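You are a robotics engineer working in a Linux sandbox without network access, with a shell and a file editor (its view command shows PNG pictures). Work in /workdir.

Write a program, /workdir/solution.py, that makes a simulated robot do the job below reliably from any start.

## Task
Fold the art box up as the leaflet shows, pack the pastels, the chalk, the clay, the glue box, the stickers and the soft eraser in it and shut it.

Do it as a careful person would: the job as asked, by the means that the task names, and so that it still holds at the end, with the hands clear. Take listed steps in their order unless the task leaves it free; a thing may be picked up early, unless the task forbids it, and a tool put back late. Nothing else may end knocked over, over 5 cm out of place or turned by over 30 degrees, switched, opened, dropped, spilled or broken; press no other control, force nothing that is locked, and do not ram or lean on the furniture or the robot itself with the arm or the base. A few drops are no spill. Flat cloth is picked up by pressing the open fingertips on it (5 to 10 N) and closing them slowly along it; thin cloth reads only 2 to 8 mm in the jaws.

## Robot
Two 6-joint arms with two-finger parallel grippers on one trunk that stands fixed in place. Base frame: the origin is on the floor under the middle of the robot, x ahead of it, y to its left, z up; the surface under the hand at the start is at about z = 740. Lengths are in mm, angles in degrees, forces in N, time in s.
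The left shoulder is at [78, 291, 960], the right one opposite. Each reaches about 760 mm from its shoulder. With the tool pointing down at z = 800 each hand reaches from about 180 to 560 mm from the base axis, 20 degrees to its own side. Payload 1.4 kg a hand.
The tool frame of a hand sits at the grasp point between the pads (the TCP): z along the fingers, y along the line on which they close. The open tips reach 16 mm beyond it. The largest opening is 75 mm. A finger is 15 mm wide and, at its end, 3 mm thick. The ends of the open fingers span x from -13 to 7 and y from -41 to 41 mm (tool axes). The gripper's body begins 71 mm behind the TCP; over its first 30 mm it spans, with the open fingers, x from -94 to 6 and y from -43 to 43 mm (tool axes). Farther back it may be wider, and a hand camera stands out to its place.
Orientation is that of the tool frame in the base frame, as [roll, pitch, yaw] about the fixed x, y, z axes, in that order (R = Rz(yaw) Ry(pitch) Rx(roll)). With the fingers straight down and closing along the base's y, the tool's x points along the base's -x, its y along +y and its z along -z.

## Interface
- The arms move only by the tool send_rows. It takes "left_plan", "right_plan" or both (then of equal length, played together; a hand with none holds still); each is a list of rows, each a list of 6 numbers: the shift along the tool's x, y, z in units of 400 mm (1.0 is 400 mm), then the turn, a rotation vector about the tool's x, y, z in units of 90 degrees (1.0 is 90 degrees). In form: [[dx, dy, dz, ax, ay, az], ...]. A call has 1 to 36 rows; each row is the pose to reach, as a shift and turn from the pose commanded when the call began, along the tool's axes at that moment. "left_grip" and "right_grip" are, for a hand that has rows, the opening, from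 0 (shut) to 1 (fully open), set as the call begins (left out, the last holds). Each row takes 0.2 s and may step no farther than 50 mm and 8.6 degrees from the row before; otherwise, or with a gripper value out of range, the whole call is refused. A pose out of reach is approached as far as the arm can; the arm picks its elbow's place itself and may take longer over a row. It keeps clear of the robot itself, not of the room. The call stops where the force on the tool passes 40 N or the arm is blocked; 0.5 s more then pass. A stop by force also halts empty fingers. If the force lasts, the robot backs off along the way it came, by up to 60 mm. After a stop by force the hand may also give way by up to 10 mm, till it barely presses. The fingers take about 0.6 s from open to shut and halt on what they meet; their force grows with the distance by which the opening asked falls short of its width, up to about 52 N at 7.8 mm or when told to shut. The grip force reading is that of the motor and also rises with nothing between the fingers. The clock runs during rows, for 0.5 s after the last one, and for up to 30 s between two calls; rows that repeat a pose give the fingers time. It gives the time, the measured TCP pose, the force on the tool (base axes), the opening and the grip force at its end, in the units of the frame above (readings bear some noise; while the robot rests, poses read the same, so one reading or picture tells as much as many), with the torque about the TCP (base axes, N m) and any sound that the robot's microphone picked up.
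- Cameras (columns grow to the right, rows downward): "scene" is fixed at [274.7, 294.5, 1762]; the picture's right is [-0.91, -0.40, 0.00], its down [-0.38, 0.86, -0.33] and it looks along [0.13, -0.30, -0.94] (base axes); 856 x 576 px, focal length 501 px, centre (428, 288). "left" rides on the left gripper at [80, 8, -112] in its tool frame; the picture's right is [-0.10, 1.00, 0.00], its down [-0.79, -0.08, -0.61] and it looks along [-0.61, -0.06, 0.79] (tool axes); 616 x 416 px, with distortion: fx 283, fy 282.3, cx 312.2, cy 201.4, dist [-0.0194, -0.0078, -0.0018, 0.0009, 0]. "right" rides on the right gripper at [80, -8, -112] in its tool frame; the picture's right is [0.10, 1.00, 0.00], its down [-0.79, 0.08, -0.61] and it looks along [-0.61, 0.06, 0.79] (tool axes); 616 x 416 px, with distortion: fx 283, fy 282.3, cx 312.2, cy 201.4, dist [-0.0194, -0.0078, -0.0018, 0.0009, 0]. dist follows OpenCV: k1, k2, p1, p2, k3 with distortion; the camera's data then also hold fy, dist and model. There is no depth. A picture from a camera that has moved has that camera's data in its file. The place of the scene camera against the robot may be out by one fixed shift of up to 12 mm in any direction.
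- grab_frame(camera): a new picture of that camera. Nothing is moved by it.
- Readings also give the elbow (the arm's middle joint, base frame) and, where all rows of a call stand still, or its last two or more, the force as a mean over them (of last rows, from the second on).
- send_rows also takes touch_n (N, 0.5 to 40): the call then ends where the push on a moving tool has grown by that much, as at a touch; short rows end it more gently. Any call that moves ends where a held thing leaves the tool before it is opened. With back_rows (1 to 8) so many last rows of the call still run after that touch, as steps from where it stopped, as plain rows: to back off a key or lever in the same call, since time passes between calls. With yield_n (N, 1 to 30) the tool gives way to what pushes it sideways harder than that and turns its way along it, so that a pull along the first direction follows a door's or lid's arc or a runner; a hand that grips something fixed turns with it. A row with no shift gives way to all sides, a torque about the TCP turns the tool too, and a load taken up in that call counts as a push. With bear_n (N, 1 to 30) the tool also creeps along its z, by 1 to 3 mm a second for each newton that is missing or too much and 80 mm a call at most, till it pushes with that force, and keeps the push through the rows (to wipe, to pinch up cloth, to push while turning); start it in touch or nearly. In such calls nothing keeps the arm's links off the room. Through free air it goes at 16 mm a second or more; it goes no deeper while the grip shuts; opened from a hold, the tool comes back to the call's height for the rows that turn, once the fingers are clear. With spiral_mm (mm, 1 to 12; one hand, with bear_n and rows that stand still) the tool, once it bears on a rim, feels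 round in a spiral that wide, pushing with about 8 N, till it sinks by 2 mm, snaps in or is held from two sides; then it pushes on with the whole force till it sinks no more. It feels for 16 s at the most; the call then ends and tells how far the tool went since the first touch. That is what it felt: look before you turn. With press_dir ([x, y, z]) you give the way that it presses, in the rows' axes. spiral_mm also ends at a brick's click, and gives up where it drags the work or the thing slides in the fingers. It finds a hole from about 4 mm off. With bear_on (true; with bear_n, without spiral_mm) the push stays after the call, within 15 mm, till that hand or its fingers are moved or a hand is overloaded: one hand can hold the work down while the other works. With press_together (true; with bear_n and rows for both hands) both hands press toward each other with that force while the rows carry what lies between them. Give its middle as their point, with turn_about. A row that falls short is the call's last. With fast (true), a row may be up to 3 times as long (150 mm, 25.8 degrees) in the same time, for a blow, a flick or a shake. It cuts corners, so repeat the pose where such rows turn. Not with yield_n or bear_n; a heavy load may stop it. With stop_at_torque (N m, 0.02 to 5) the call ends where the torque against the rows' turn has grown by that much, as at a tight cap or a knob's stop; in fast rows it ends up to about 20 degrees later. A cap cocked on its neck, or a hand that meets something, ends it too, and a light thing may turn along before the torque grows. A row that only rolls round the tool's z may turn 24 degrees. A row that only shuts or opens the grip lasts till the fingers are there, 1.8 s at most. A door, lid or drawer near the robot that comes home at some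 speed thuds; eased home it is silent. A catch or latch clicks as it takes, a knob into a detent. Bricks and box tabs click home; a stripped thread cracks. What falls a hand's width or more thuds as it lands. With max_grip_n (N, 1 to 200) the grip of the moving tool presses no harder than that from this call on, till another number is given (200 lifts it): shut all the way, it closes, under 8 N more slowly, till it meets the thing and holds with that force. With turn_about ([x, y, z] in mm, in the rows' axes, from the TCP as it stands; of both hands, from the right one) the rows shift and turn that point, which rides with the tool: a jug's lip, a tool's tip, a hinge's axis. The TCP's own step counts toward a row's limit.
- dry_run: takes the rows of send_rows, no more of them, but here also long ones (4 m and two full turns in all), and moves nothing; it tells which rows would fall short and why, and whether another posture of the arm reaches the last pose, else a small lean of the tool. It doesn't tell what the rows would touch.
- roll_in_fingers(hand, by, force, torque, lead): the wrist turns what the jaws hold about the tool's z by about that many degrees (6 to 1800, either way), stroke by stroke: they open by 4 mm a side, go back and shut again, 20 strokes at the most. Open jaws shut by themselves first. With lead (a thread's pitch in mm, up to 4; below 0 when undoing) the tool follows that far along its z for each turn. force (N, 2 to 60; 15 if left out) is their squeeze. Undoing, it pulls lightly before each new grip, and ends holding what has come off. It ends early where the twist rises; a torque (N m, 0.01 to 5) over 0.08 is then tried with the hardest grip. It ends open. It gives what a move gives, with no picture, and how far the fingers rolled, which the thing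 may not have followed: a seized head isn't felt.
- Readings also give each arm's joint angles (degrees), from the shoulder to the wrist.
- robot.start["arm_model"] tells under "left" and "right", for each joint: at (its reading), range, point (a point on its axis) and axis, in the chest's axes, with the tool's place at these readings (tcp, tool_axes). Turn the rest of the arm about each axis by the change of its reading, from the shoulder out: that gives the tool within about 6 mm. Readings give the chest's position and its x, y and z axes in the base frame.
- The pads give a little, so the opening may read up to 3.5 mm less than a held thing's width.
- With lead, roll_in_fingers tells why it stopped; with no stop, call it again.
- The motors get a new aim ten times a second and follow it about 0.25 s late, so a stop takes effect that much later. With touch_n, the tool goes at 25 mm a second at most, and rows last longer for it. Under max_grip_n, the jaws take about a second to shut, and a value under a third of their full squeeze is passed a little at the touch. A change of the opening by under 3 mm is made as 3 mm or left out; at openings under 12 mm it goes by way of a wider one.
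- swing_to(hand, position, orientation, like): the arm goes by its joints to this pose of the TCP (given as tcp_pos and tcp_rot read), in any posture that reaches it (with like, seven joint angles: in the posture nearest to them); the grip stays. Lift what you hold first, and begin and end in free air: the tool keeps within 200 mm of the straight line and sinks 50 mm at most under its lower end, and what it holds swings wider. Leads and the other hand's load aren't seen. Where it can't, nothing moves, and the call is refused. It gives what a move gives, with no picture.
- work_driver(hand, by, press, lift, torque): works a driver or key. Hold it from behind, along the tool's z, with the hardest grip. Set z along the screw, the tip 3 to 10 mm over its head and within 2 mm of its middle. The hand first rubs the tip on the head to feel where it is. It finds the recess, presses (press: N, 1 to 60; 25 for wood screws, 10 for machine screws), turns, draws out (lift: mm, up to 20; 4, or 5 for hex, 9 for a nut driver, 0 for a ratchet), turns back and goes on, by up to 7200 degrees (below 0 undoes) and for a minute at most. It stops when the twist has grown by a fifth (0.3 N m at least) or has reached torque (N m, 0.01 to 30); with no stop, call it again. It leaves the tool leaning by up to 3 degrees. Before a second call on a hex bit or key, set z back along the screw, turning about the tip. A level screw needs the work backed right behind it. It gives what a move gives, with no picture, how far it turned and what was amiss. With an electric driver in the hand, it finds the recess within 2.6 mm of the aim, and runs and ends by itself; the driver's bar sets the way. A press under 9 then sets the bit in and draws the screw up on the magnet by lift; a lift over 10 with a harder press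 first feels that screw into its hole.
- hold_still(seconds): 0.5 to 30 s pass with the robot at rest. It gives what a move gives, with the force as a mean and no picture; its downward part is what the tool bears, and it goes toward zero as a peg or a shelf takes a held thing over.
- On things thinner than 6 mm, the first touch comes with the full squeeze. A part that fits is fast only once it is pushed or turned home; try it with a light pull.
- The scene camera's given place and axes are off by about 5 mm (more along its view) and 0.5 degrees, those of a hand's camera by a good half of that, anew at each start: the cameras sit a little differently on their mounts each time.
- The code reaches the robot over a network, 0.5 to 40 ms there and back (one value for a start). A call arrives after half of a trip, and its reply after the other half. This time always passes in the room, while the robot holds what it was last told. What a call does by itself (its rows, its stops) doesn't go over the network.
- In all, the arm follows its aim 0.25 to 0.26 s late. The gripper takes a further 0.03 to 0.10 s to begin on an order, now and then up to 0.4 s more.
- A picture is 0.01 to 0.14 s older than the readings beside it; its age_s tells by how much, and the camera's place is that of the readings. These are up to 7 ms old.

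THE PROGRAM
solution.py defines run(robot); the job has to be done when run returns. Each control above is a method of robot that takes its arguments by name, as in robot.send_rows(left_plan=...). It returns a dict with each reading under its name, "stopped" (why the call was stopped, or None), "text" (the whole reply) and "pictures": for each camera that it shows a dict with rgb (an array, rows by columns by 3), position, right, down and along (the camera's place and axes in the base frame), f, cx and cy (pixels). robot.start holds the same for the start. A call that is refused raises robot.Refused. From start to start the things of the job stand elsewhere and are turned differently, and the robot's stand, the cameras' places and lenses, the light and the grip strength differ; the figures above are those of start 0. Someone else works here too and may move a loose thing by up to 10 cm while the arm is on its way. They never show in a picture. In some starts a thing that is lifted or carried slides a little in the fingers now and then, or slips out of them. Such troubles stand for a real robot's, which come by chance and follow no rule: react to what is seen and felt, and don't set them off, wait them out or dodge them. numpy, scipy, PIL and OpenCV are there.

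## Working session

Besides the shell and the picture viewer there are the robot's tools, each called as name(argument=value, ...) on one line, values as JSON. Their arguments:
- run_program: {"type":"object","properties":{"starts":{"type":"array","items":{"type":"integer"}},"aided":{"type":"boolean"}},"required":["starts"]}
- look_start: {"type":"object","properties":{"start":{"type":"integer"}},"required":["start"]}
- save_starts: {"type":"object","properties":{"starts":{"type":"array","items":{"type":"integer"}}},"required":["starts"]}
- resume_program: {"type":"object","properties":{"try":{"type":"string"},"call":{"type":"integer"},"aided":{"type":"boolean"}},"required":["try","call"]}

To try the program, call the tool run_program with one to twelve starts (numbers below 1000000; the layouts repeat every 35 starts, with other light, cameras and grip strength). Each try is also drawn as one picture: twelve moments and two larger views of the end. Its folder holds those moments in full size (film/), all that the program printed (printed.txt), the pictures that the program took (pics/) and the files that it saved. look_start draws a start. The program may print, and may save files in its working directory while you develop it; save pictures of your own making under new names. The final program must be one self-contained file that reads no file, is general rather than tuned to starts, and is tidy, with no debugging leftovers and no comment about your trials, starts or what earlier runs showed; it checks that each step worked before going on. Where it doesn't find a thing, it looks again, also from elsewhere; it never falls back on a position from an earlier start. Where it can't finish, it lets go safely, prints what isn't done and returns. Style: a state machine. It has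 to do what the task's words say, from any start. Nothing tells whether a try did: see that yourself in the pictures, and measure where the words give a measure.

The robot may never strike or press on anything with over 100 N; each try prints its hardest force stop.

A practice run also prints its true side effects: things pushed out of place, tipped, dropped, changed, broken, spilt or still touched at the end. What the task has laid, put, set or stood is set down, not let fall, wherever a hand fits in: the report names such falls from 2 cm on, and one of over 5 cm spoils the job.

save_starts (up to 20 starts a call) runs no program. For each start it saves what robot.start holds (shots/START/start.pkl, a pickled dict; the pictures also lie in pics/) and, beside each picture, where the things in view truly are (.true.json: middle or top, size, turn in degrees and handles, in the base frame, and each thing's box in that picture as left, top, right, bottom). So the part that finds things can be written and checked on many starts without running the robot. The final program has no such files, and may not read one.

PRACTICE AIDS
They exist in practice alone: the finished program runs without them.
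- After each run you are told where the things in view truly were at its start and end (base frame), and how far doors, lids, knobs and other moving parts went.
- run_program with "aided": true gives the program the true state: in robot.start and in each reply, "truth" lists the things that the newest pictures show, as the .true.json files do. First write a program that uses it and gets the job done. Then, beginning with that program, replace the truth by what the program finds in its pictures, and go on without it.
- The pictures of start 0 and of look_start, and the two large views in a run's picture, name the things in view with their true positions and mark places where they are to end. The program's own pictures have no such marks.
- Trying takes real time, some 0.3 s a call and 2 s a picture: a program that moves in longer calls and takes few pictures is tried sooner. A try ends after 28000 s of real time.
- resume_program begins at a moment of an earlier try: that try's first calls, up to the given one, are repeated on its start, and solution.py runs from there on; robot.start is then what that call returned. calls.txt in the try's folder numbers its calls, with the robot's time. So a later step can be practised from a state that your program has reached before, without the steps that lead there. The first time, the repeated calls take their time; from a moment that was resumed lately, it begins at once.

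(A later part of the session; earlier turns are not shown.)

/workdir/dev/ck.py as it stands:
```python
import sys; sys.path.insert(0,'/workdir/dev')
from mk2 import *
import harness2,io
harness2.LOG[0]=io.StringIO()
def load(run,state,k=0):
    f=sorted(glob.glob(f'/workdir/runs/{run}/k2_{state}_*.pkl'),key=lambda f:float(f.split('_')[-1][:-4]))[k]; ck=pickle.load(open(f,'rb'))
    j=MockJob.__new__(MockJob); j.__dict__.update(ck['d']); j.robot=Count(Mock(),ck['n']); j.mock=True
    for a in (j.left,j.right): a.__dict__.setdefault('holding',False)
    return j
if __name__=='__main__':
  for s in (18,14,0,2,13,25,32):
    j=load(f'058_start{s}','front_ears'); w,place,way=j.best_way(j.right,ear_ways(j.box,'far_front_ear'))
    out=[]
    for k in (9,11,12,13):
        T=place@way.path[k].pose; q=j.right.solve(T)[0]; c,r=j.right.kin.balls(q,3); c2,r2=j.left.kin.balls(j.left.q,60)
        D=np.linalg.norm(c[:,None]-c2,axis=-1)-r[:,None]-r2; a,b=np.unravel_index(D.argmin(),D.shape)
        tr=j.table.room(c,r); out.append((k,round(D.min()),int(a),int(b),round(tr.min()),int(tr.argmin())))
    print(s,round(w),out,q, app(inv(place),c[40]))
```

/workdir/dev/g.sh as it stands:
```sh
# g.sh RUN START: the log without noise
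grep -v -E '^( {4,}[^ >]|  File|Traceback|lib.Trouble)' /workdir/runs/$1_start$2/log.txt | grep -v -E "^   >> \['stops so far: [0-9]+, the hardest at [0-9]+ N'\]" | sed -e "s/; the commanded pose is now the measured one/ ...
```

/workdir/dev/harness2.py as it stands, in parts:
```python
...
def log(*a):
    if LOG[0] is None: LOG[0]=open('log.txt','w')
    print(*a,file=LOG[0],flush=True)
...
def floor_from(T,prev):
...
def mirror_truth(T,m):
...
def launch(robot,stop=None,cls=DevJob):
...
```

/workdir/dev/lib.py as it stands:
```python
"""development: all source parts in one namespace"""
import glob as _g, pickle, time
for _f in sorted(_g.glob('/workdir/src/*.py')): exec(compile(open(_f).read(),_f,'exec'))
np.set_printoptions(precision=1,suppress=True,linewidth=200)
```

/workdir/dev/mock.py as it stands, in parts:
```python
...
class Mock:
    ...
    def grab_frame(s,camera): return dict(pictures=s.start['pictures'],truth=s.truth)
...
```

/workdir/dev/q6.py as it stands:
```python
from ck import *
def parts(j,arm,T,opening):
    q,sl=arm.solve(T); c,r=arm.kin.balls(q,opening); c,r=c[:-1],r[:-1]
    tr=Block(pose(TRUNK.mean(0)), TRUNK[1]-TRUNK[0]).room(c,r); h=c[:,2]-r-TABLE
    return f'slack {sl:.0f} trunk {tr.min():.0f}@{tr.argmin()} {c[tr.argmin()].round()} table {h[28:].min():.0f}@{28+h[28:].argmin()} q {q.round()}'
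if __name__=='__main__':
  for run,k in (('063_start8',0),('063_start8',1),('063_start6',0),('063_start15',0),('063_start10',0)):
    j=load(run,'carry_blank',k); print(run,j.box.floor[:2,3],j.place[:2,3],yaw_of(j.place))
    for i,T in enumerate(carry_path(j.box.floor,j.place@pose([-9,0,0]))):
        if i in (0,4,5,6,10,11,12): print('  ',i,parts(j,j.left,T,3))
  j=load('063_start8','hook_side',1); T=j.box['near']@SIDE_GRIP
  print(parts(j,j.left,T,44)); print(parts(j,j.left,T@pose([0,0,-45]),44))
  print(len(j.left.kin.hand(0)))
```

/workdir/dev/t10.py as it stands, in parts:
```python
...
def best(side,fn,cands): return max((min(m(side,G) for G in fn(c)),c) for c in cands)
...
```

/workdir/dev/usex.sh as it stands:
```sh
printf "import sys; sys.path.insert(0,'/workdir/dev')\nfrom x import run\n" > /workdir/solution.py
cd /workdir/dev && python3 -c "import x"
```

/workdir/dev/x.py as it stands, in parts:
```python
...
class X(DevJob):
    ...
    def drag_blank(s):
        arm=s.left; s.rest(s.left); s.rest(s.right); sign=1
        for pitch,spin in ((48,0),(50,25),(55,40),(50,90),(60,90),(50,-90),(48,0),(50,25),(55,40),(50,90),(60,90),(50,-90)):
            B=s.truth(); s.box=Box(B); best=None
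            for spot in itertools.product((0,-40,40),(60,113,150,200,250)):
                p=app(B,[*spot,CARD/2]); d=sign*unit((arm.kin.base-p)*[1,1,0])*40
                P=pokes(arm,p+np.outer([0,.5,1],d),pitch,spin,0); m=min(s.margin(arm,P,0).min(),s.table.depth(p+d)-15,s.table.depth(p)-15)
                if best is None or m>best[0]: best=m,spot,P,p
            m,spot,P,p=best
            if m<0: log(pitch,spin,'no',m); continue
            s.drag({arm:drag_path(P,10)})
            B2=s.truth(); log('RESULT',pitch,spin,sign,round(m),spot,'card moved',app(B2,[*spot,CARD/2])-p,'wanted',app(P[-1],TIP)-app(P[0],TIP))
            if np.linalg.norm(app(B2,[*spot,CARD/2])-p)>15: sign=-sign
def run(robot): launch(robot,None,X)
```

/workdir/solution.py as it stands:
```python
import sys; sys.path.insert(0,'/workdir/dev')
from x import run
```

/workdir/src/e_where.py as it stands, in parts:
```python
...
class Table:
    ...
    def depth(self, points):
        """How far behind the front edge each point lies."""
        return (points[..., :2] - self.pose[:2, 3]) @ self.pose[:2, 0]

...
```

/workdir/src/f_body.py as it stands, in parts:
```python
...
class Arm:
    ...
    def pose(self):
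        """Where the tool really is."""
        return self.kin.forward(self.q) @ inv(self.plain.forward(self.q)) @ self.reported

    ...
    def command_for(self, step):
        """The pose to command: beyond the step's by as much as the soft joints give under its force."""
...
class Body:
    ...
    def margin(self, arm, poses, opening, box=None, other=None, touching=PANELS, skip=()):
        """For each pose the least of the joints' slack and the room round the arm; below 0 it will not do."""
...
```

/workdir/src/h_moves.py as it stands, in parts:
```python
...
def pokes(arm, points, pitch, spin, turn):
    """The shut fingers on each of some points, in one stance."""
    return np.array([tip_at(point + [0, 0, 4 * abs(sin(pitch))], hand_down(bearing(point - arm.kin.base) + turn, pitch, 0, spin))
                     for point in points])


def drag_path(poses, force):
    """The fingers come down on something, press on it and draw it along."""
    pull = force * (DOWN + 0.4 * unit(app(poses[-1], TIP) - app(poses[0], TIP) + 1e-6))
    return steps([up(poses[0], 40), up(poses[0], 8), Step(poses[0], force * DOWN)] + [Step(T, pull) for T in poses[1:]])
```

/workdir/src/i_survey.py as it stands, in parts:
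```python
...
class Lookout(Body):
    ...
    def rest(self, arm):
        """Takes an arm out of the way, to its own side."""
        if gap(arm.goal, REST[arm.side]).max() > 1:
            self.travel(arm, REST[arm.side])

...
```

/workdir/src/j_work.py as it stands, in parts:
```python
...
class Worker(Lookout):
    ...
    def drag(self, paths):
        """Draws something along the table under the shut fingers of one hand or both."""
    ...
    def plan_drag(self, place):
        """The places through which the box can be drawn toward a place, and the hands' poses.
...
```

```bash
cd /workdir; sh dev/g.sh 065 7 150 | grep -v -E 'OFF|CLOSE'
```

```text
resume /workdir/runs/063_start7/k2_drag_blank_83.00.pkl 83.0
   >> ['left hand out of reach, approached as far as the arm can: row 16 (row 16: the arm would meet the other arm; short by 33.0 mm and 3.0 degrees)'
   >> ['left hand out of reach, approached as far as the arm can: row 13 (row 13: the arm would meet the other arm; short by 6.0 mm and 1.0 degrees)']
  route left 0
   >> ['left hand out of reach, approached as far as the arm can: row 3 (row 3: the arm would meet the other arm; short by 12.0 mm and 0.0 degrees)']
PRINT drag_blank: the left arm does not get where it should
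== recover at call 56, 99 s, cpu 0.7
SNAP 0 look 0.95 [ 360. -340.] -66 err [ 0.3  0.1 -0. ] tilt 0 
== plan_work at call 62, 108 s, cpu 0.2
work -7.7 [ 400. -130.] -15 [(280, -275, -28), (400, -130, -15)] {'clay'} [] 0
== drag_blank at call 67, 112 s, cpu 3.3
   >> ['left hand out of reach, approached as far as the arm can: row 16 (row 16: the arm would meet the other arm; short by 33.0 mm and 3.0 degrees)'
   >> ['left hand out of reach, approached as far as the arm can: row 14 (row 14: the arm would meet the other arm; short by 26.0 mm and 4.0 degrees)'
  route left 0
   >> ['left hand out of reach, approached as far as the arm can: row 2 (row 2: the arm would meet the other arm; short by 4.0 mm and 0.0 degrees)']
PRINT drag_blank: the left arm does not get where it should
== recover at call 73, 131 s, cpu 0.7
SNAP 1 look 0.95 [ 360. -340.] -66 err [ 0.3  0.2 -0. ] tilt 0 
== plan_work at call 78, 140 s, cpu 0.2
work -7.7 [ 400. -130.] -15 [(280, -275, -28), (400, -130, -15)] {'clay'} [] 0
== drag_blank at call 83, 143 s, cpu 3.4
   >> ['left hand out of reach, approached as far as the arm can: row 16 (row 16: the arm would meet the other arm; short by 33.0 mm and 3.0 degrees)'
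   >> ['left hand out of reach, approached as far as the arm can: row 14 (row 14: the arm would meet the other arm; short by 28.0 mm and 4.0 degrees)'
  route left 0
   >> ['left hand out of reach, approached as far as the arm can: row 3 (row 3: the arm would meet the other arm; short by 11.0 mm and 0.0 degrees)']
PRINT drag_blank: the left arm does not get where it should
== recover at call 89, 163 s, cpu 0.8
SNAP 2 look 0.95 [ 360. -340.] -66 err [ 0.3  0.2 -0. ] tilt 0 
== plan_work at call 94, 172 s, cpu 0.2
work -7.7 [ 400. -130.] -15 [(280, -275, -28), (400, -130, -15)] {'clay'} [] 0
== drag_blank at call 99, 175 s, cpu 3.4
   >> ['left hand out of reach, approached as far as the arm can: row 16 (row 16: the arm would meet the other arm; short by 31.0 mm and 3.0 degrees)'
   >> ['left hand out of reach, approached as far as the arm can: row 12 (row 12: the arm would meet the other arm; short by 3.0 mm and 0.0 degrees)']
  route left 0
   >> ['left hand out of reach, approached as far as the arm can: row 2 (row 2: the arm would meet the other arm; short by 4.0 mm and 0.0 degrees)']
PRINT drag_blank: the left arm does not get where it should
== recover at call 105, 194 s, cpu 0.7
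SNAP 3 look 0.95 [ 360. -340.] -66 err [ 0.2  0.1 -0. ] tilt 0 
== plan_work at call 110, 203 s, cpu 0.2
work -7.7 [ 400. -130.] -15 [(280, -275, -28), (400, -130, -15)] {'clay'} [] 0
== drag_blank at call 115, 206 s, cpu 3.3
   >> ['left hand out of reach, approached as far as the arm can: row 16 (row 16: the arm would meet the other arm; short by 31.0 mm and 3.0 degrees)'
   >> ['left hand out of reach, approached as far as the arm can: row 14 (row 14: the arm would meet the other arm; short by 24.0 mm and 4.0 degrees)'
  route left 0
   >> ['left hand out of reach, approached as far as the arm can: row 36 (row 36: the arm would meet the other arm; short by 4.0 mm and 0.0 degrees)']
PRINT drag_blank: the left arm does not get where it should
== recover at call 120, 225 s, cpu 0.8
SNAP 4 look 0.95 [ 360. -340.] -66 err [ 0.3  0.1 -0. ] tilt 0 
== plan_work at call 126, 234 s, cpu 0.2
PRINT Not done: the box is not folded up, nothing is packed and it is not shut.
== None at call 131, 237 s, cpu 0.0
```

```bash
cd /workdir; sed -i 's/arm=s.left; s.rest(s.left); s.rest(s.right); sign=1/arm=s.left; s.rest(s.left); s.travel(s.right,pose([300,-520,965],hand_down(-50))); sign=1/; s/def run(robot): launch(robot,None,X)/import harness2; harness2.MAXREC=0\ndef run(robot): launch(robot,None,X)/' dev/x.py; sh dev/usex.sh
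```

```text
(no output)
```

resume_program(try="063_start7", call=50, aided=true)

```text
start 7: the program ran to its end; ended at 293 s after 108 calls; force stops 0; side effects: none; picture: runs/066_start7/film.png
truly, at the start (base frame, mm): art box middle [358.0, -341.0, 741.0], turned -66.0 degrees; pastels middle [771.0, -144.0, 748.0], turned -113.0 degrees; art box inside top [360.0, -340.0, 743.0], turned -66.0 degrees; chalk middle [713.0, 35.0, 750.0], turned -68.0 degrees; clay middle [643.0, -70.0, 749.0], turned -38.0 degrees; glue box middle [379.0, -687.0, 750.0], turned -41.0 degrees; stickers middle [67.0, -482.0, 750.0], turned 125.0 degrees; soft eraser middle [321.0, -582.0, 748.0], turned 133.0 degrees; art box inner wall middle [200.0, -410.0, 741.0], turned to -0.0 degrees (shut 90.0, open 0.0); art box right front ear middle [307.0, -503.0, 741.0], turned to -0.0 degrees (shut 90.0, open 0.0); art box wall top middle [227.0, -399.0, 741.0], turned to -0.0 degrees (shut 90.0, open 0.0); art box front wall middle [255.0, -387.0, 741.0], turned to -0.0 degrees (shut 90.0, open 0.0); art box right side middle [410.0, -458.0, 741.0], turned to 0.0 degrees (shut 90.0, open 0.0); art box left front ear middle [204.0, -269.0, 741.0], turned to -0.0 degrees (shut 90.0, open 0.0); art box left side middle [306.0, -224.0, 741.0], turned to 0.0 degrees (shut 90.0, open 0.0)
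truly, at the end (base frame, mm): art box middle [356.0, -346.0, 742.0], turned -65.0 degrees; pastels middle [771.0, -144.0, 748.0], turned -113.0 degrees; art box inside top [358.0, -345.0, 743.0], turned -65.0 degrees; chalk middle [713.0, 35.0, 750.0], turned -68.0 degrees; clay middle [643.0, -70.0, 749.0], turned -38.0 degrees; glue box middle [379.0, -687.0, 750.0], turned -41.0 degrees; stickers middle [67.0, -482.0, 750.0], turned 125.0 degrees; soft eraser middle [321.0, -582.0, 748.0], turned 133.0 degrees; art box left side middle [302.0, -230.0, 742.0], turned to 0.0 degrees (shut 90.0, open 0.0); art box left back ear middle [404.0, -182.0, 742.0], turned to 0.0 degrees (shut 90.0, open 0.0); art box back wall middle [459.0, -298.0, 741.0], turned to -0.0 degrees (shut 90.0, open 0.0); art box left front ear middle [200.0, -277.0, 742.0], turned to 0.0 degrees (shut 90.0, open 0.0); art box left lid wing middle [510.0, -144.0, 742.0], turned to 0.1 degrees (shut 90.0, open 0.0); art box lid middle [557.0, -252.0, 741.0], turned to -0.0 degrees (shut 90.0, open 0.0); art box front wall middle [254.0, -394.0, 742.0], turned to 0.0 degrees (shut 90.0, open 0.0); art box wall top middle [227.0, -406.0, 742.0], turned to -0.0 degrees (shut 90.0, open 0.0)
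truly, parts that move: art box inner wall turns from 90 (shut) to 0 (open) degrees: -0 at the start, -0 to -0 on the way, -0 at the end; art box right front ear turns from 90 (shut) to 0 (open) degrees: -0 at the start, -0 to -0 on the way, -0 at the end; art box wall top turns from 90 (shut) to 0 (open) degrees: -0 at the start, -0 to -0 on the way, -0 at the end; art box front wall turns from 90 (shut) to 0 (open) degrees: -0 at the start, -0 to -0 on the way, 0 at the end; art box right side turns from 90 (shut) to 0 (open) degrees: 0 at the start, 0 to 0 on the way, 0 at the end; art box left front ear turns from 90 (shut) to 0 (open) degrees: -0 at the start, -0 to -0 on the way, 0 at the end; art box left side turns from 90 (shut) to 0 (open) degrees: 0 at the start, 0 to 0 on the way, 0 at the end; art box back wall turns from 90 (shut) to 0 (open) degrees: -0 at the start, -0 to -0 on the way, -0 at the end
```

```bash
cd /workdir; sh dev/g.sh 066 7 150 | grep -v -E 'OFF|CLOSE'
```

```text
resume /workdir/runs/063_start7/k2_drag_blank_83.00.pkl 83.0
  poked: l tip [-41.9  58.7   2.1] err [-1.9 -1.3 -2.2] [-0.3  0.6 -0.1] F [2.5 0.1 9.3] w 0.0
  drawn: l tip [-88.5  53.6   0.6] err [-8.8 -2.  -3.8] [-0.5  2.8 -0.2] F [ 0.8 -0.5 14.4] w 0.0
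RESULT 48 0 1 10 (-40, 60) card moved [ 0.1 -0.1  0. ] wanted [-20.1  34.6   0. ]
  poked: l tip [-43.4  58.3   0.9] err [-3.4 -1.7 -3.5] [-0.1  0.6 -0.1] F [ 0.9 -0.2 10.9] w 0.0
  drawn: l tip [-88.2  50.5   0.2] err [-8.5 -5.1 -4.3] [-0.7  2.5 -0.5] F [ 0.6 -0.2 13.3] w 0.0
RESULT 50 25 1 10 (-40, 60) card moved [0. 0. 0.] wanted [-20.1  34.6   0. ]
  poked: l tip [-48.9  57.4   0.9] err [-8.9 -2.6 -3.8] [-0.5  2.5 -0.2] F [-4.9 -0.4 13.8] w 0.0
  drawn: l tip [-81.8  52.9  -0.1] err [-2.1 -2.7 -4.8] [-0.4  0.8 -0.1] F [ 4.9  0.9 10. ] w 0.0
RESULT 55 40 1 5 (-40, 60) card moved [0. 0. 0.] wanted [-20.1  34.6   0. ]
  poked: l tip [-49.8  56.4  -2.3] err [-9.8 -3.6 -6.8] [-0.4  2.8 -0.4] F [-3.1  0.3 13. ] w 0.0
  drawn: l tip [-84.8  52.2  -3.3] err [-5.1 -3.4 -7.8] [-0.2  1.7 -0.6] F [ 4.1 -0.1 10. ] w 0.0
RESULT 50 90 1 25 (-40, 60) card moved [-0.1  0.3  0. ] wanted [-20.1  34.6   0. ]
  poked: l tip [-46.2 194.5  -4.5] err [-6.2 -5.5 -9.4] [-0.9  2.2 -0.8] F [-4.9 -0.9 12.7] w 0.0
  drawn: l tip [-80.6 185.1  -4.5] err [-2.5 -2.8 -9.3] [-0.   1.4 -0.4] F [ 5.5  1.2 10.1] w 0.0
RESULT 60 90 1 10 (-40, 200) card moved [-16.4  17.5   0. ] wanted [-26.6  29.9   0. ]
  poked: l tip [-49.5  58.   -2.6] err [-9.5 -2.  -7.1] [-0.5  2.6  0.1] F [-3.6 -0.8 12.9] w 0.0
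  drawn: l tip [-3.7 58.9 -1.4] err [-3.6 -4.1 -5.9] [-0.2  0.6 -0.4] F [-1.9 -0.1  9. ] w 0.0
RESULT 50 -90 -1 15 (-40, 60) card moved [ 1.  -2.2  0. ] wanted [ 19.8 -34.8   0. ]
48 0 no -1.514275271503493
  poked: l tip [-44.5  58.6   1.5] err [-4.5 -1.4 -3. ] [-0.2  1.1 -0.1] F [-1.5  0.7 10.4] w 0.0
  drawn: l tip [ 3.4 63.7  2.4] err [ 3.5  0.7 -2.1] [ 0.3 -1.5  0.4] F [-1.   0.6  8.6] w 0.0
RESULT 50 25 -1 3 (-40, 60) card moved [0. 0. 0.] wanted [ 19.8 -34.8   0. ]
  poked: l tip [-48.7  58.5   0.5] err [-8.7 -1.5 -4.2] [-0.6  2.5 -0.2] F [-7.2 -0.1 14. ] w 0.0
  drawn: l tip [-0.7 62.6  1.7] err [-0.6 -0.3 -3. ] [-0.1  0.2  0.1] F [-2.4  0.1  9.6] w 0.0
RESULT 55 40 -1 2 (-40, 60) card moved [ 0.3 -0.4  0. ] wanted [ 19.8 -34.8   0. ]
  poked: l tip [-50.2  56.5  -3.2] err [-10.2  -3.5  -7.7] [-0.4  2.7 -0.7] F [-8.4 -0.3 14.8] w 0.0
  drawn: l tip [-4.2 64.4 -1.3] err [-4.1  1.3 -5.8] [0.1 0.7 0.3] F [-2.4  0.1  8.6] w 0.0
RESULT 50 90 -1 14 (-40, 60) card moved [ 1.5 -2.   0. ] wanted [ 19.8 -34.8   0. ]
  poked: l tip [-48.   56.8  -3.6] err [-8.  -3.2 -8.4] [-0.4  2.1 -0.8] F [-4.7 -0.4 13.6] w 0.0
  drawn: l tip [-5.4 63.  -2.1] err [-5.3 -0.  -7. ] [0.1 1.3 0.1] F [-2.1 -0.1  7.6] w 0.0
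RESULT 60 90 -1 10 (-40, 60) card moved [  9.5 -14.7   0. ] wanted [ 19.8 -34.8   0. ]
  poked: l tip [-50.   58.8  -2.6] err [-10.   -1.2  -7. ] [-0.1  2.9  0.4] F [-3.4 -0.7 13.4] w 0.0
  drawn: l tip [-84.6  55.6  -3.1] err [-4.7 -1.2 -7.6] [-0.2  1.6  0.3] F [ 4.7  1.  10.3] w 0.0
RESULT 50 -90 1 24 (-40, 60) card moved [-0.4  0.9  0. ] wanted [-19.8  34.7   0. ]
== None at call 156, 293 s, cpu 1.6
```

```bash
cd /workdir; cat > dev/x.py <<'E'
from harness2 import *
class X(DevJob):
    def truth(s):
        T={t['name']:t for c in ('scene','right') for t in mirror_truth(s.robot.grab_frame(camera=c)['truth'],s.mirror)}
        return floor_from(T,None)
    def drag_blank(s):
        arm=s.right; s.rest(s.left); s.rest(s.right); sign=1
        for pitch,spin,turn in ((0,0,0),(18,0,0),(27,0,0),(36,0,0),(42,0,0),(-15,0,0),(-30,0,0),(-40,0,0),(10,90,0),(20,90,0),(35,90,0),(-20,60,0),(-35,60,0),(0,0,0),(18,0,0),(27,0,0),(36,0,0),(42,0,0)):
            B=s.truth(); s.box=Box(B); best=None
            for spot in itertools.product((0,-40,40),(-60,0,60,113,150,200,250)):
                p=app(B,[*spot,CARD/2]); d=sign*np.array([-40,0,0])
                P=pokes(arm,p+np.outer([0,.5,1],d),pitch,spin,turn); m=min(s.margin(arm,P,0).min(),s.table.depth(p+d)-15,s.table.depth(p)-15)
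                if best is None or m>best[0]: best=m,spot,P,p
            m,spot,P,p=best
            if m<0: log(pitch,spin,'no',m); continue
            s.drag({arm:drag_path(P,10)})
            B2=s.truth(); log('RESULT',pitch,spin,sign,round(m),spot,'card moved',app(B2,[*spot,CARD/2])-p,'wanted',app(P[-1],TIP)-app(P[0],TIP))
            sign=1 if B2[0,3]>345 else -1
import harness2; harness2.MAXREC=0
def run(robot): launch(robot,None,X)
E
sh dev/usex.sh
```

```text
(no output)
```

resume_program(try="063_start7", call=50, aided=true)

```text
start 7: the program ran to its end; ended at 306 s after 164 calls; force stops 0; side effects: none; picture: runs/067_start7/film.png
truly, at the start (base frame, mm): art box middle [358.0, -341.0, 741.0], turned -66.0 degrees; pastels middle [771.0, -144.0, 748.0], turned -113.0 degrees; art box inside top [360.0, -340.0, 743.0], turned -66.0 degrees; chalk middle [713.0, 35.0, 750.0], turned -68.0 degrees; clay middle [643.0, -70.0, 749.0], turned -38.0 degrees; glue box middle [379.0, -687.0, 750.0], turned -41.0 degrees; stickers middle [67.0, -482.0, 750.0], turned 125.0 degrees; soft eraser middle [321.0, -582.0, 748.0], turned 133.0 degrees; art box inner wall middle [200.0, -410.0, 741.0], turned to -0.0 degrees (shut 90.0, open 0.0); art box right front ear middle [307.0, -503.0, 741.0], turned to -0.0 degrees (shut 90.0, open 0.0); art box wall top middle [227.0, -399.0, 741.0], turned to -0.0 degrees (shut 90.0, open 0.0); art box front wall middle [255.0, -387.0, 741.0], turned to -0.0 degrees (shut 90.0, open 0.0); art box right side middle [410.0, -458.0, 741.0], turned to 0.0 degrees (shut 90.0, open 0.0); art box left front ear middle [204.0, -269.0, 741.0], turned to -0.0 degrees (shut 90.0, open 0.0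); art box left side middle [306.0, -224.0, 741.0], turned to 0.0 degrees (shut 90.0, open 0.0)
truly, at the end (base frame, mm): art box middle [383.0, -341.0, 742.0], turned -65.0 degrees; pastels middle [771.0, -144.0, 748.0], turned -113.0 degrees; art box inside top [385.0, -340.0, 743.0], turned -65.0 degrees; chalk middle [713.0, 35.0, 750.0], turned -68.0 degrees; clay middle [643.0, -70.0, 749.0], turned -38.0 degrees; glue box middle [379.0, -687.0, 750.0], turned -41.0 degrees; stickers middle [67.0, -482.0, 750.0], turned 125.0 degrees; soft eraser middle [321.0, -582.0, 748.0], turned 133.0 degrees; art box lid middle [584.0, -249.0, 741.0], turned to 0.0 degrees (shut 90.0, open 0.0); art box right lid wing middle [636.0, -354.0, 742.0], turned to 0.0 degrees (shut 90.0, open 0.0); art box lid flap middle [679.0, -206.0, 742.0], turned to 0.0 degrees (shut 90.0, open 0.0); art box back wall middle [486.0, -293.0, 742.0], turned to -0.0 degrees (shut 90.0, open 0.0); art box left lid wing middle [539.0, -140.0, 742.0], turned to 0.1 degrees (shut 90.0, open 0.0); art box right back ear middle [539.0, -410.0, 742.0], turned to 0.0 degrees (shut 90.0, open 0.0); art box left back ear middle [432.0, -177.0, 742.0], turned to 0.0 degrees (shut 90.0, open 0.0); art box left side middle [330.0, -224.0, 742.0], turned to 0.0 degrees (shut 90.0, open 0.0)
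truly, parts that move: art box inner wall turns from 90 (shut) to 0 (open) degrees: -0 at the start, -0 to -0 on the way, -0 at the end; art box right front ear turns from 90 (shut) to 0 (open) degrees: -0 at the start, -0 to -0 on the way, 0 at the end; art box wall top turns from 90 (shut) to 0 (open) degrees: -0 at the start, -0 to -0 on the way, 0 at the end; art box front wall turns from 90 (shut) to 0 (open) degrees: -0 at the start, -0 to -0 on the way, -0 at the end; art box right side turns from 90 (shut) to 0 (open) degrees: 0 at the start, 0 to 0 on the way, 0 at the end; art box left front ear turns from 90 (shut) to 0 (open) degrees: -0 at the start, -0 to -0 on the way, 0 at the end; art box left side turns from 90 (shut) to 0 (open) degrees: 0 at the start, 0 to 0 on the way, 0 at the end; art box back wall turns from 90 (shut) to 0 (open) degrees: -0 at the start, -0 to -0 on the way, -0 at the end
```

```bash
cd /workdir; sh dev/g.sh 067 7 150 | grep -v -E 'OFF|CLOSE|poked' | sed -e 's/  drawn: r tip \[[^]]*\]//' | paste - - | cut -c1-200
```

```text
resume /workdir/runs/063_start7/k2_drag_blank_83.00.pkl 83.0	 err [1.7 4.8 0.3] [ 0.9 -0.5  0.2] F [ 1.9  4.4 10.8] w 0.0
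RESULT 0 0 1 40 (0, 0) card moved [-24.8   0.    0. ] wanted [-40.   0.   0.]	 err [-14.1 -31.4  -0.7] [-5.9  2.9 -0.2] F [-3.2 -5.8 16.5] w 0.0
RESULT 18 0 -1 40 (0, 60) card moved [18.2 -1.   0. ] wanted [40.  0.  0.]	 err [-0.5 -0.6 -2.1] [-0.5  0.3  0. ] F [1.2 5.7 8.6] w 0.0
RESULT 27 0 1 40 (0, 113) card moved [-26.1   0.2   0. ] wanted [-40.   0.   0.]	 err [-1.6 -5.2 -1. ] [-1.   0.1 -0.1] F [-1.7 -5.  10.5] w 0.0
RESULT 36 0 -1 38 (40, 250) card moved [39.4  0.8  0. ] wanted [40.  0.  0.]	 err [-1.  -1.1 -3.6] [-0.5  0.3  0.1] F [1.8 4.5 9.1] w 0.0
RESULT 42 0 1 24 (40, 250) card moved [-29.1  -0.3   0. ] wanted [-40.   0.   0.]	 err [ 1.  -4.  -0.7] [-0.4 -0.2 -0.2] F [-2.4 -4.1  8.8] w 0.0
RESULT -15 0 -1 36 (0, -60) card moved [28.7 -0.2  0. ] wanted [40.  0.  0.]	 err [6.1 9.8 0.1] [ 1.9 -1.5  0.3] F [ 3.5  6.2 13.7] w 0.0
RESULT -30 0 1 22 (-40, -60) card moved [-33.2   0.7   0. ] wanted [-40.   0.   0.]	 err [ 4.5  4.2 -1.8] [ 2.1 -1.2 -0.4] F [-2.  -6.  12.6] w 0.0
RESULT -40 0 -1 8 (-40, -60) card moved [35.9 -1.5  0. ] wanted [40.  0.  0.]	 err [-6.1 -1.6 -2.5] [-0.4  1.3  0.7] F [ 0.3  4.6 10.7] w 0.0
RESULT 10 90 1 36 (40, 0) card moved [-30.5  -1.3   0. ] wanted [-40.   0.   0.]	 err [ -6.9 -12.2  -2.1] [-2.3  1.  -0.1] F [-4.3 -6.8 14.9] w 0.0
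RESULT 20 90 -1 35 (0, 60) card moved [38.4 -0.2  0. ] wanted [40.  0.  0.]	 err [-3.2 -6.8 -6.6] [-1.6  1.1 -0.1] F [1.4 3.3 9.2] w 0.0
RESULT 35 90 1 34 (0, 113) card moved [-32.8  -0.6   0. ] wanted [-40.   0.   0.]	 err [-0.8 -0.4 -1.7] [0.5 0.3 0.1] F [-1.2 -3.6  9.6] w 0.0
RESULT -20 60 -1 33 (-40, -60) card moved [27.7 -0.4  0. ] wanted [40.  0.  0.]	 err [ 2.3  9.1 -1. ] [ 1.9 -0.5  0.5] F [ 1.4  5.4 12.1] w 0.0
RESULT -35 60 1 16 (-40, -60) card moved [-35.3  -0.1   0. ] wanted [-40.   0.   0.]	 err [-2.8 -6.8 -0.9] [-1.1  0.4 -0.2] F [-2.7 -4.8 11. ] w 0.0
RESULT 0 0 -1 40 (0, 0) card moved [29.3 -2.2  0. ] wanted [40.  0.  0.]	 err [-0.5  0.8 -1.5] [ 0.2 -0.2  0.1] F [ 2.1  4.6 10.7] w 0.0
RESULT 18 0 1 40 (0, 60) card moved [-28.5   1.2   0. ] wanted [-40.   0.   0.]	 err [ -6.3 -13.6  -0.3] [-2.5  1.   0.1] F [-2.8 -5.9 12.7] w 0.0
RESULT 27 0 -1 40 (0, 113) card moved [32.1  0.   0. ] wanted [40.  0.  0.]	 err [ 0.6  0.3 -2.6] [-0.2  0.  -0.1] F [ 2.7  3.5 10. ] w 0.0
RESULT 36 0 1 38 (40, 250) card moved [-27.9   0.6   0. ] wanted [-40.   0.   0.]	 err [-2.  -4.9 -1.3] [-1.   0.3  0. ] F [-2.1 -5.9 10.7] w 0.0
RESULT 42 0 -1 24 (40, 250) card moved [43.3  0.3  0. ] wanted [40.  0.  0.]	== None at call 212, 306 s, cpu 2.6
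```

```bash
cd /workdir; grep -n TRUNK src/*.py | cut -c1-160; grep -h "robot's body" runs/0[56]*/log.txt | cut -c1-120 | wc -l; grep -l "robot's body" runs/0[56]*/log.txt | tr '\n' ' '; cd dev; cat > q7.py <<'E'
from q6 import *
j=load('063_start7','drag_blank',2); print(j.t,j.box.floor[:2,3])
floors,poses=j.plan_drag(j.stops[0]); T=poses[j.left][-1]
for h in (0,3,20,40): print(parts(j,j.left,up(T,h),0))
C=j.left.command_for(drag_path(poses[j.left],10)[-1]); print(parts(j,j.left,C,0))
j=load('063_start8','hook_side',2); print(j.box.angles['near'])
T=j.box['near']@SIDE_GRIP@pose([0,0,-45]); print(parts(j,j.left,T,44))
E
python3 q7.py; grep -n "def locate" -A28 ../src/e_track.py; grep -n "def borne_out" -B12 -A10 ../src/e_track.py
```

```text
src/b_arm.py:13:TRUNK = np.array([[-110, -455, 825.0], [155, 455, 890.0]])  # the slab that carries both arms
src/d_view.py:104:        slab = self.project(np.array(list(itertools.product(*TRUNK.T))))
src/f_body.py:123:        room = Block(pose(TRUNK.mean(0)), TRUNK[1] - TRUNK[0]).room(centres, radii + 12)
src/j_work.py:122:        return min([block.room(rim, 0).min() for block in (Block(pose(TRUNK.mean(0)), TRUNK[1] - TRUNK[0]), *self.blocks.values())])
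14
runs/058_start22/log.txt runs/062_start30/log.txt runs/062_start33/log.txt runs/063_start28/log.txt runs/063_start7/log.txt runs/063_start8/log.txt 148.5 [ 346.3 -307.8]
slack 32 trunk 36@40 [ 210. -125.  821.] table 29@30 q [ 55.  50. 112. -33.  86.  86.]
slack 32 trunk 36@40 [ 210. -125.  824.] table 32@30 q [ 55.  50. 112. -32.  86.  86.]
slack 32 trunk 36@40 [ 210. -125.  841.] table 49@30 q [ 54.  47. 113. -30.  86.  86.]
slack 32 trunk 36@40 [ 210. -125.  861.] table 69@30 q [ 54.  43. 113. -26.  86.  86.]
slack 35 trunk 45@40 [165. -73. 762.] table -34@30 q [ 56.  55. 116. -16.  86.  83.]
39.582447475144534
slack 7 trunk -35@38 [142. 113. 891.] table 59@34 q [ 66.  30. 168. -72. 100. -60.]
171:def locate(box, views):
172-    """The box, moved on the table to where its panels best cover what looks like card."""
173-    points = app(inv(box.floor), rim_of(box, -8))[::6]
174-    floors = np.array([box.floor @ pose([x, y, 0], R) for R in map(Rz, range(-42, 43, 6))
175-                       for x, y in itertools.product(range(-132, 133, 12), repeat=2)])
176-    points = points @ np.swapaxes(floors[:, :3, :3], 1, 2) + floors[:, None, :3, 3]
177-    scores = sum(sample((view.card - 2 * view.like((0, 0), 0.15) - 0.5) * view.free, view.project(points)).sum(1) for view in views)
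178-    return box.but(floors[scores.argmax()])
179-
180-
181-def swivel(box, view, most):
182-    """The turn of a view's camera that best puts card within the flat blank's outline and wood beyond it, and its score."""
183-    inner, outer = rim_of(box, -10), rim_of(box, 10)
184-    rim = np.flatnonzero(box.room(outer, 0) > 4)[::2]
185-    angles = np.array(list(itertools.product(np.linspace(-most, most, 13), repeat=3)))
186-    turns = Rotation.from_rotvec(angles, degrees=True).as_matrix()
187-    evidence = cv2.GaussianBlur(view.blank * view.free, (0, 0), 2)
188-    inner, outer = (sample(evidence, view.project(app(view.pose, app(inv(view.pose), points[rim]) @ turns)))
189-                    for points in (inner, outer))
190-    scores = (np.minimum(inner, -outer) + np.minimum(inner, 0)).sum(1) - 3 * ((angles / most) ** 2).sum(1)
191-    return pose(R=turns[scores.argmax()]), scores.max()
192-
193-
194-HAND_MOUNT_DOUBT, SCENE_MOUNT_DOUBT = np.repeat([2, 0.3], 3), np.repeat([8, 0.5], 3)
195-ARM_DOUBT = np.array([0.7, 0.6, 0.6, 3.5, 2.5, 3, 2, 3.5, 2, 0.3, 0.4])
196-
197-
198-def calibrate(box, views, doubt):
199-    """Fits the arms' errors, the cameras' mounts and the flat blank's place to pictures of the blank.
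75-
76-def support(box, views, panels=CARRIES['floor'], radius=2):
77-    """How many points of these panels' rims lie on edges in the pictures, and how many should."""
78-    found = count = 0
79-    for view in views:
80-        edges = visible_edges(box, view, panels)
81-        if len(edges.panel):
82-            strength = view.steps_across(edges.pixels, edges.normals, radius).max(1)
83-            found, count = found + (strength ** 2 / (strength ** 2 + 0.06 ** 2)).sum(), count + len(strength)
84-    return found, count
85-
86-
87:def borne_out(box, views):
88-    """The share of the box's edges that the pictures show."""
89-    found, count = support(box, views)
90-    return found / max(count, 1)
91-
92-
93-def match(view, edges, radius, outline=False):
94-    """How far along its normal each point is from the likeliest edge, and how sure that edge is."""
95-    strength = view.steps_across(edges.pixels, edges.normals, radius, outline)
96-    before, here, after = strength[:, :-2], strength[:, 1:-1], strength[:, 2:]
97-    sure = here ** 2 / (here ** 2 + 0.08 ** 2) * (here >= before) * (here > after)
```

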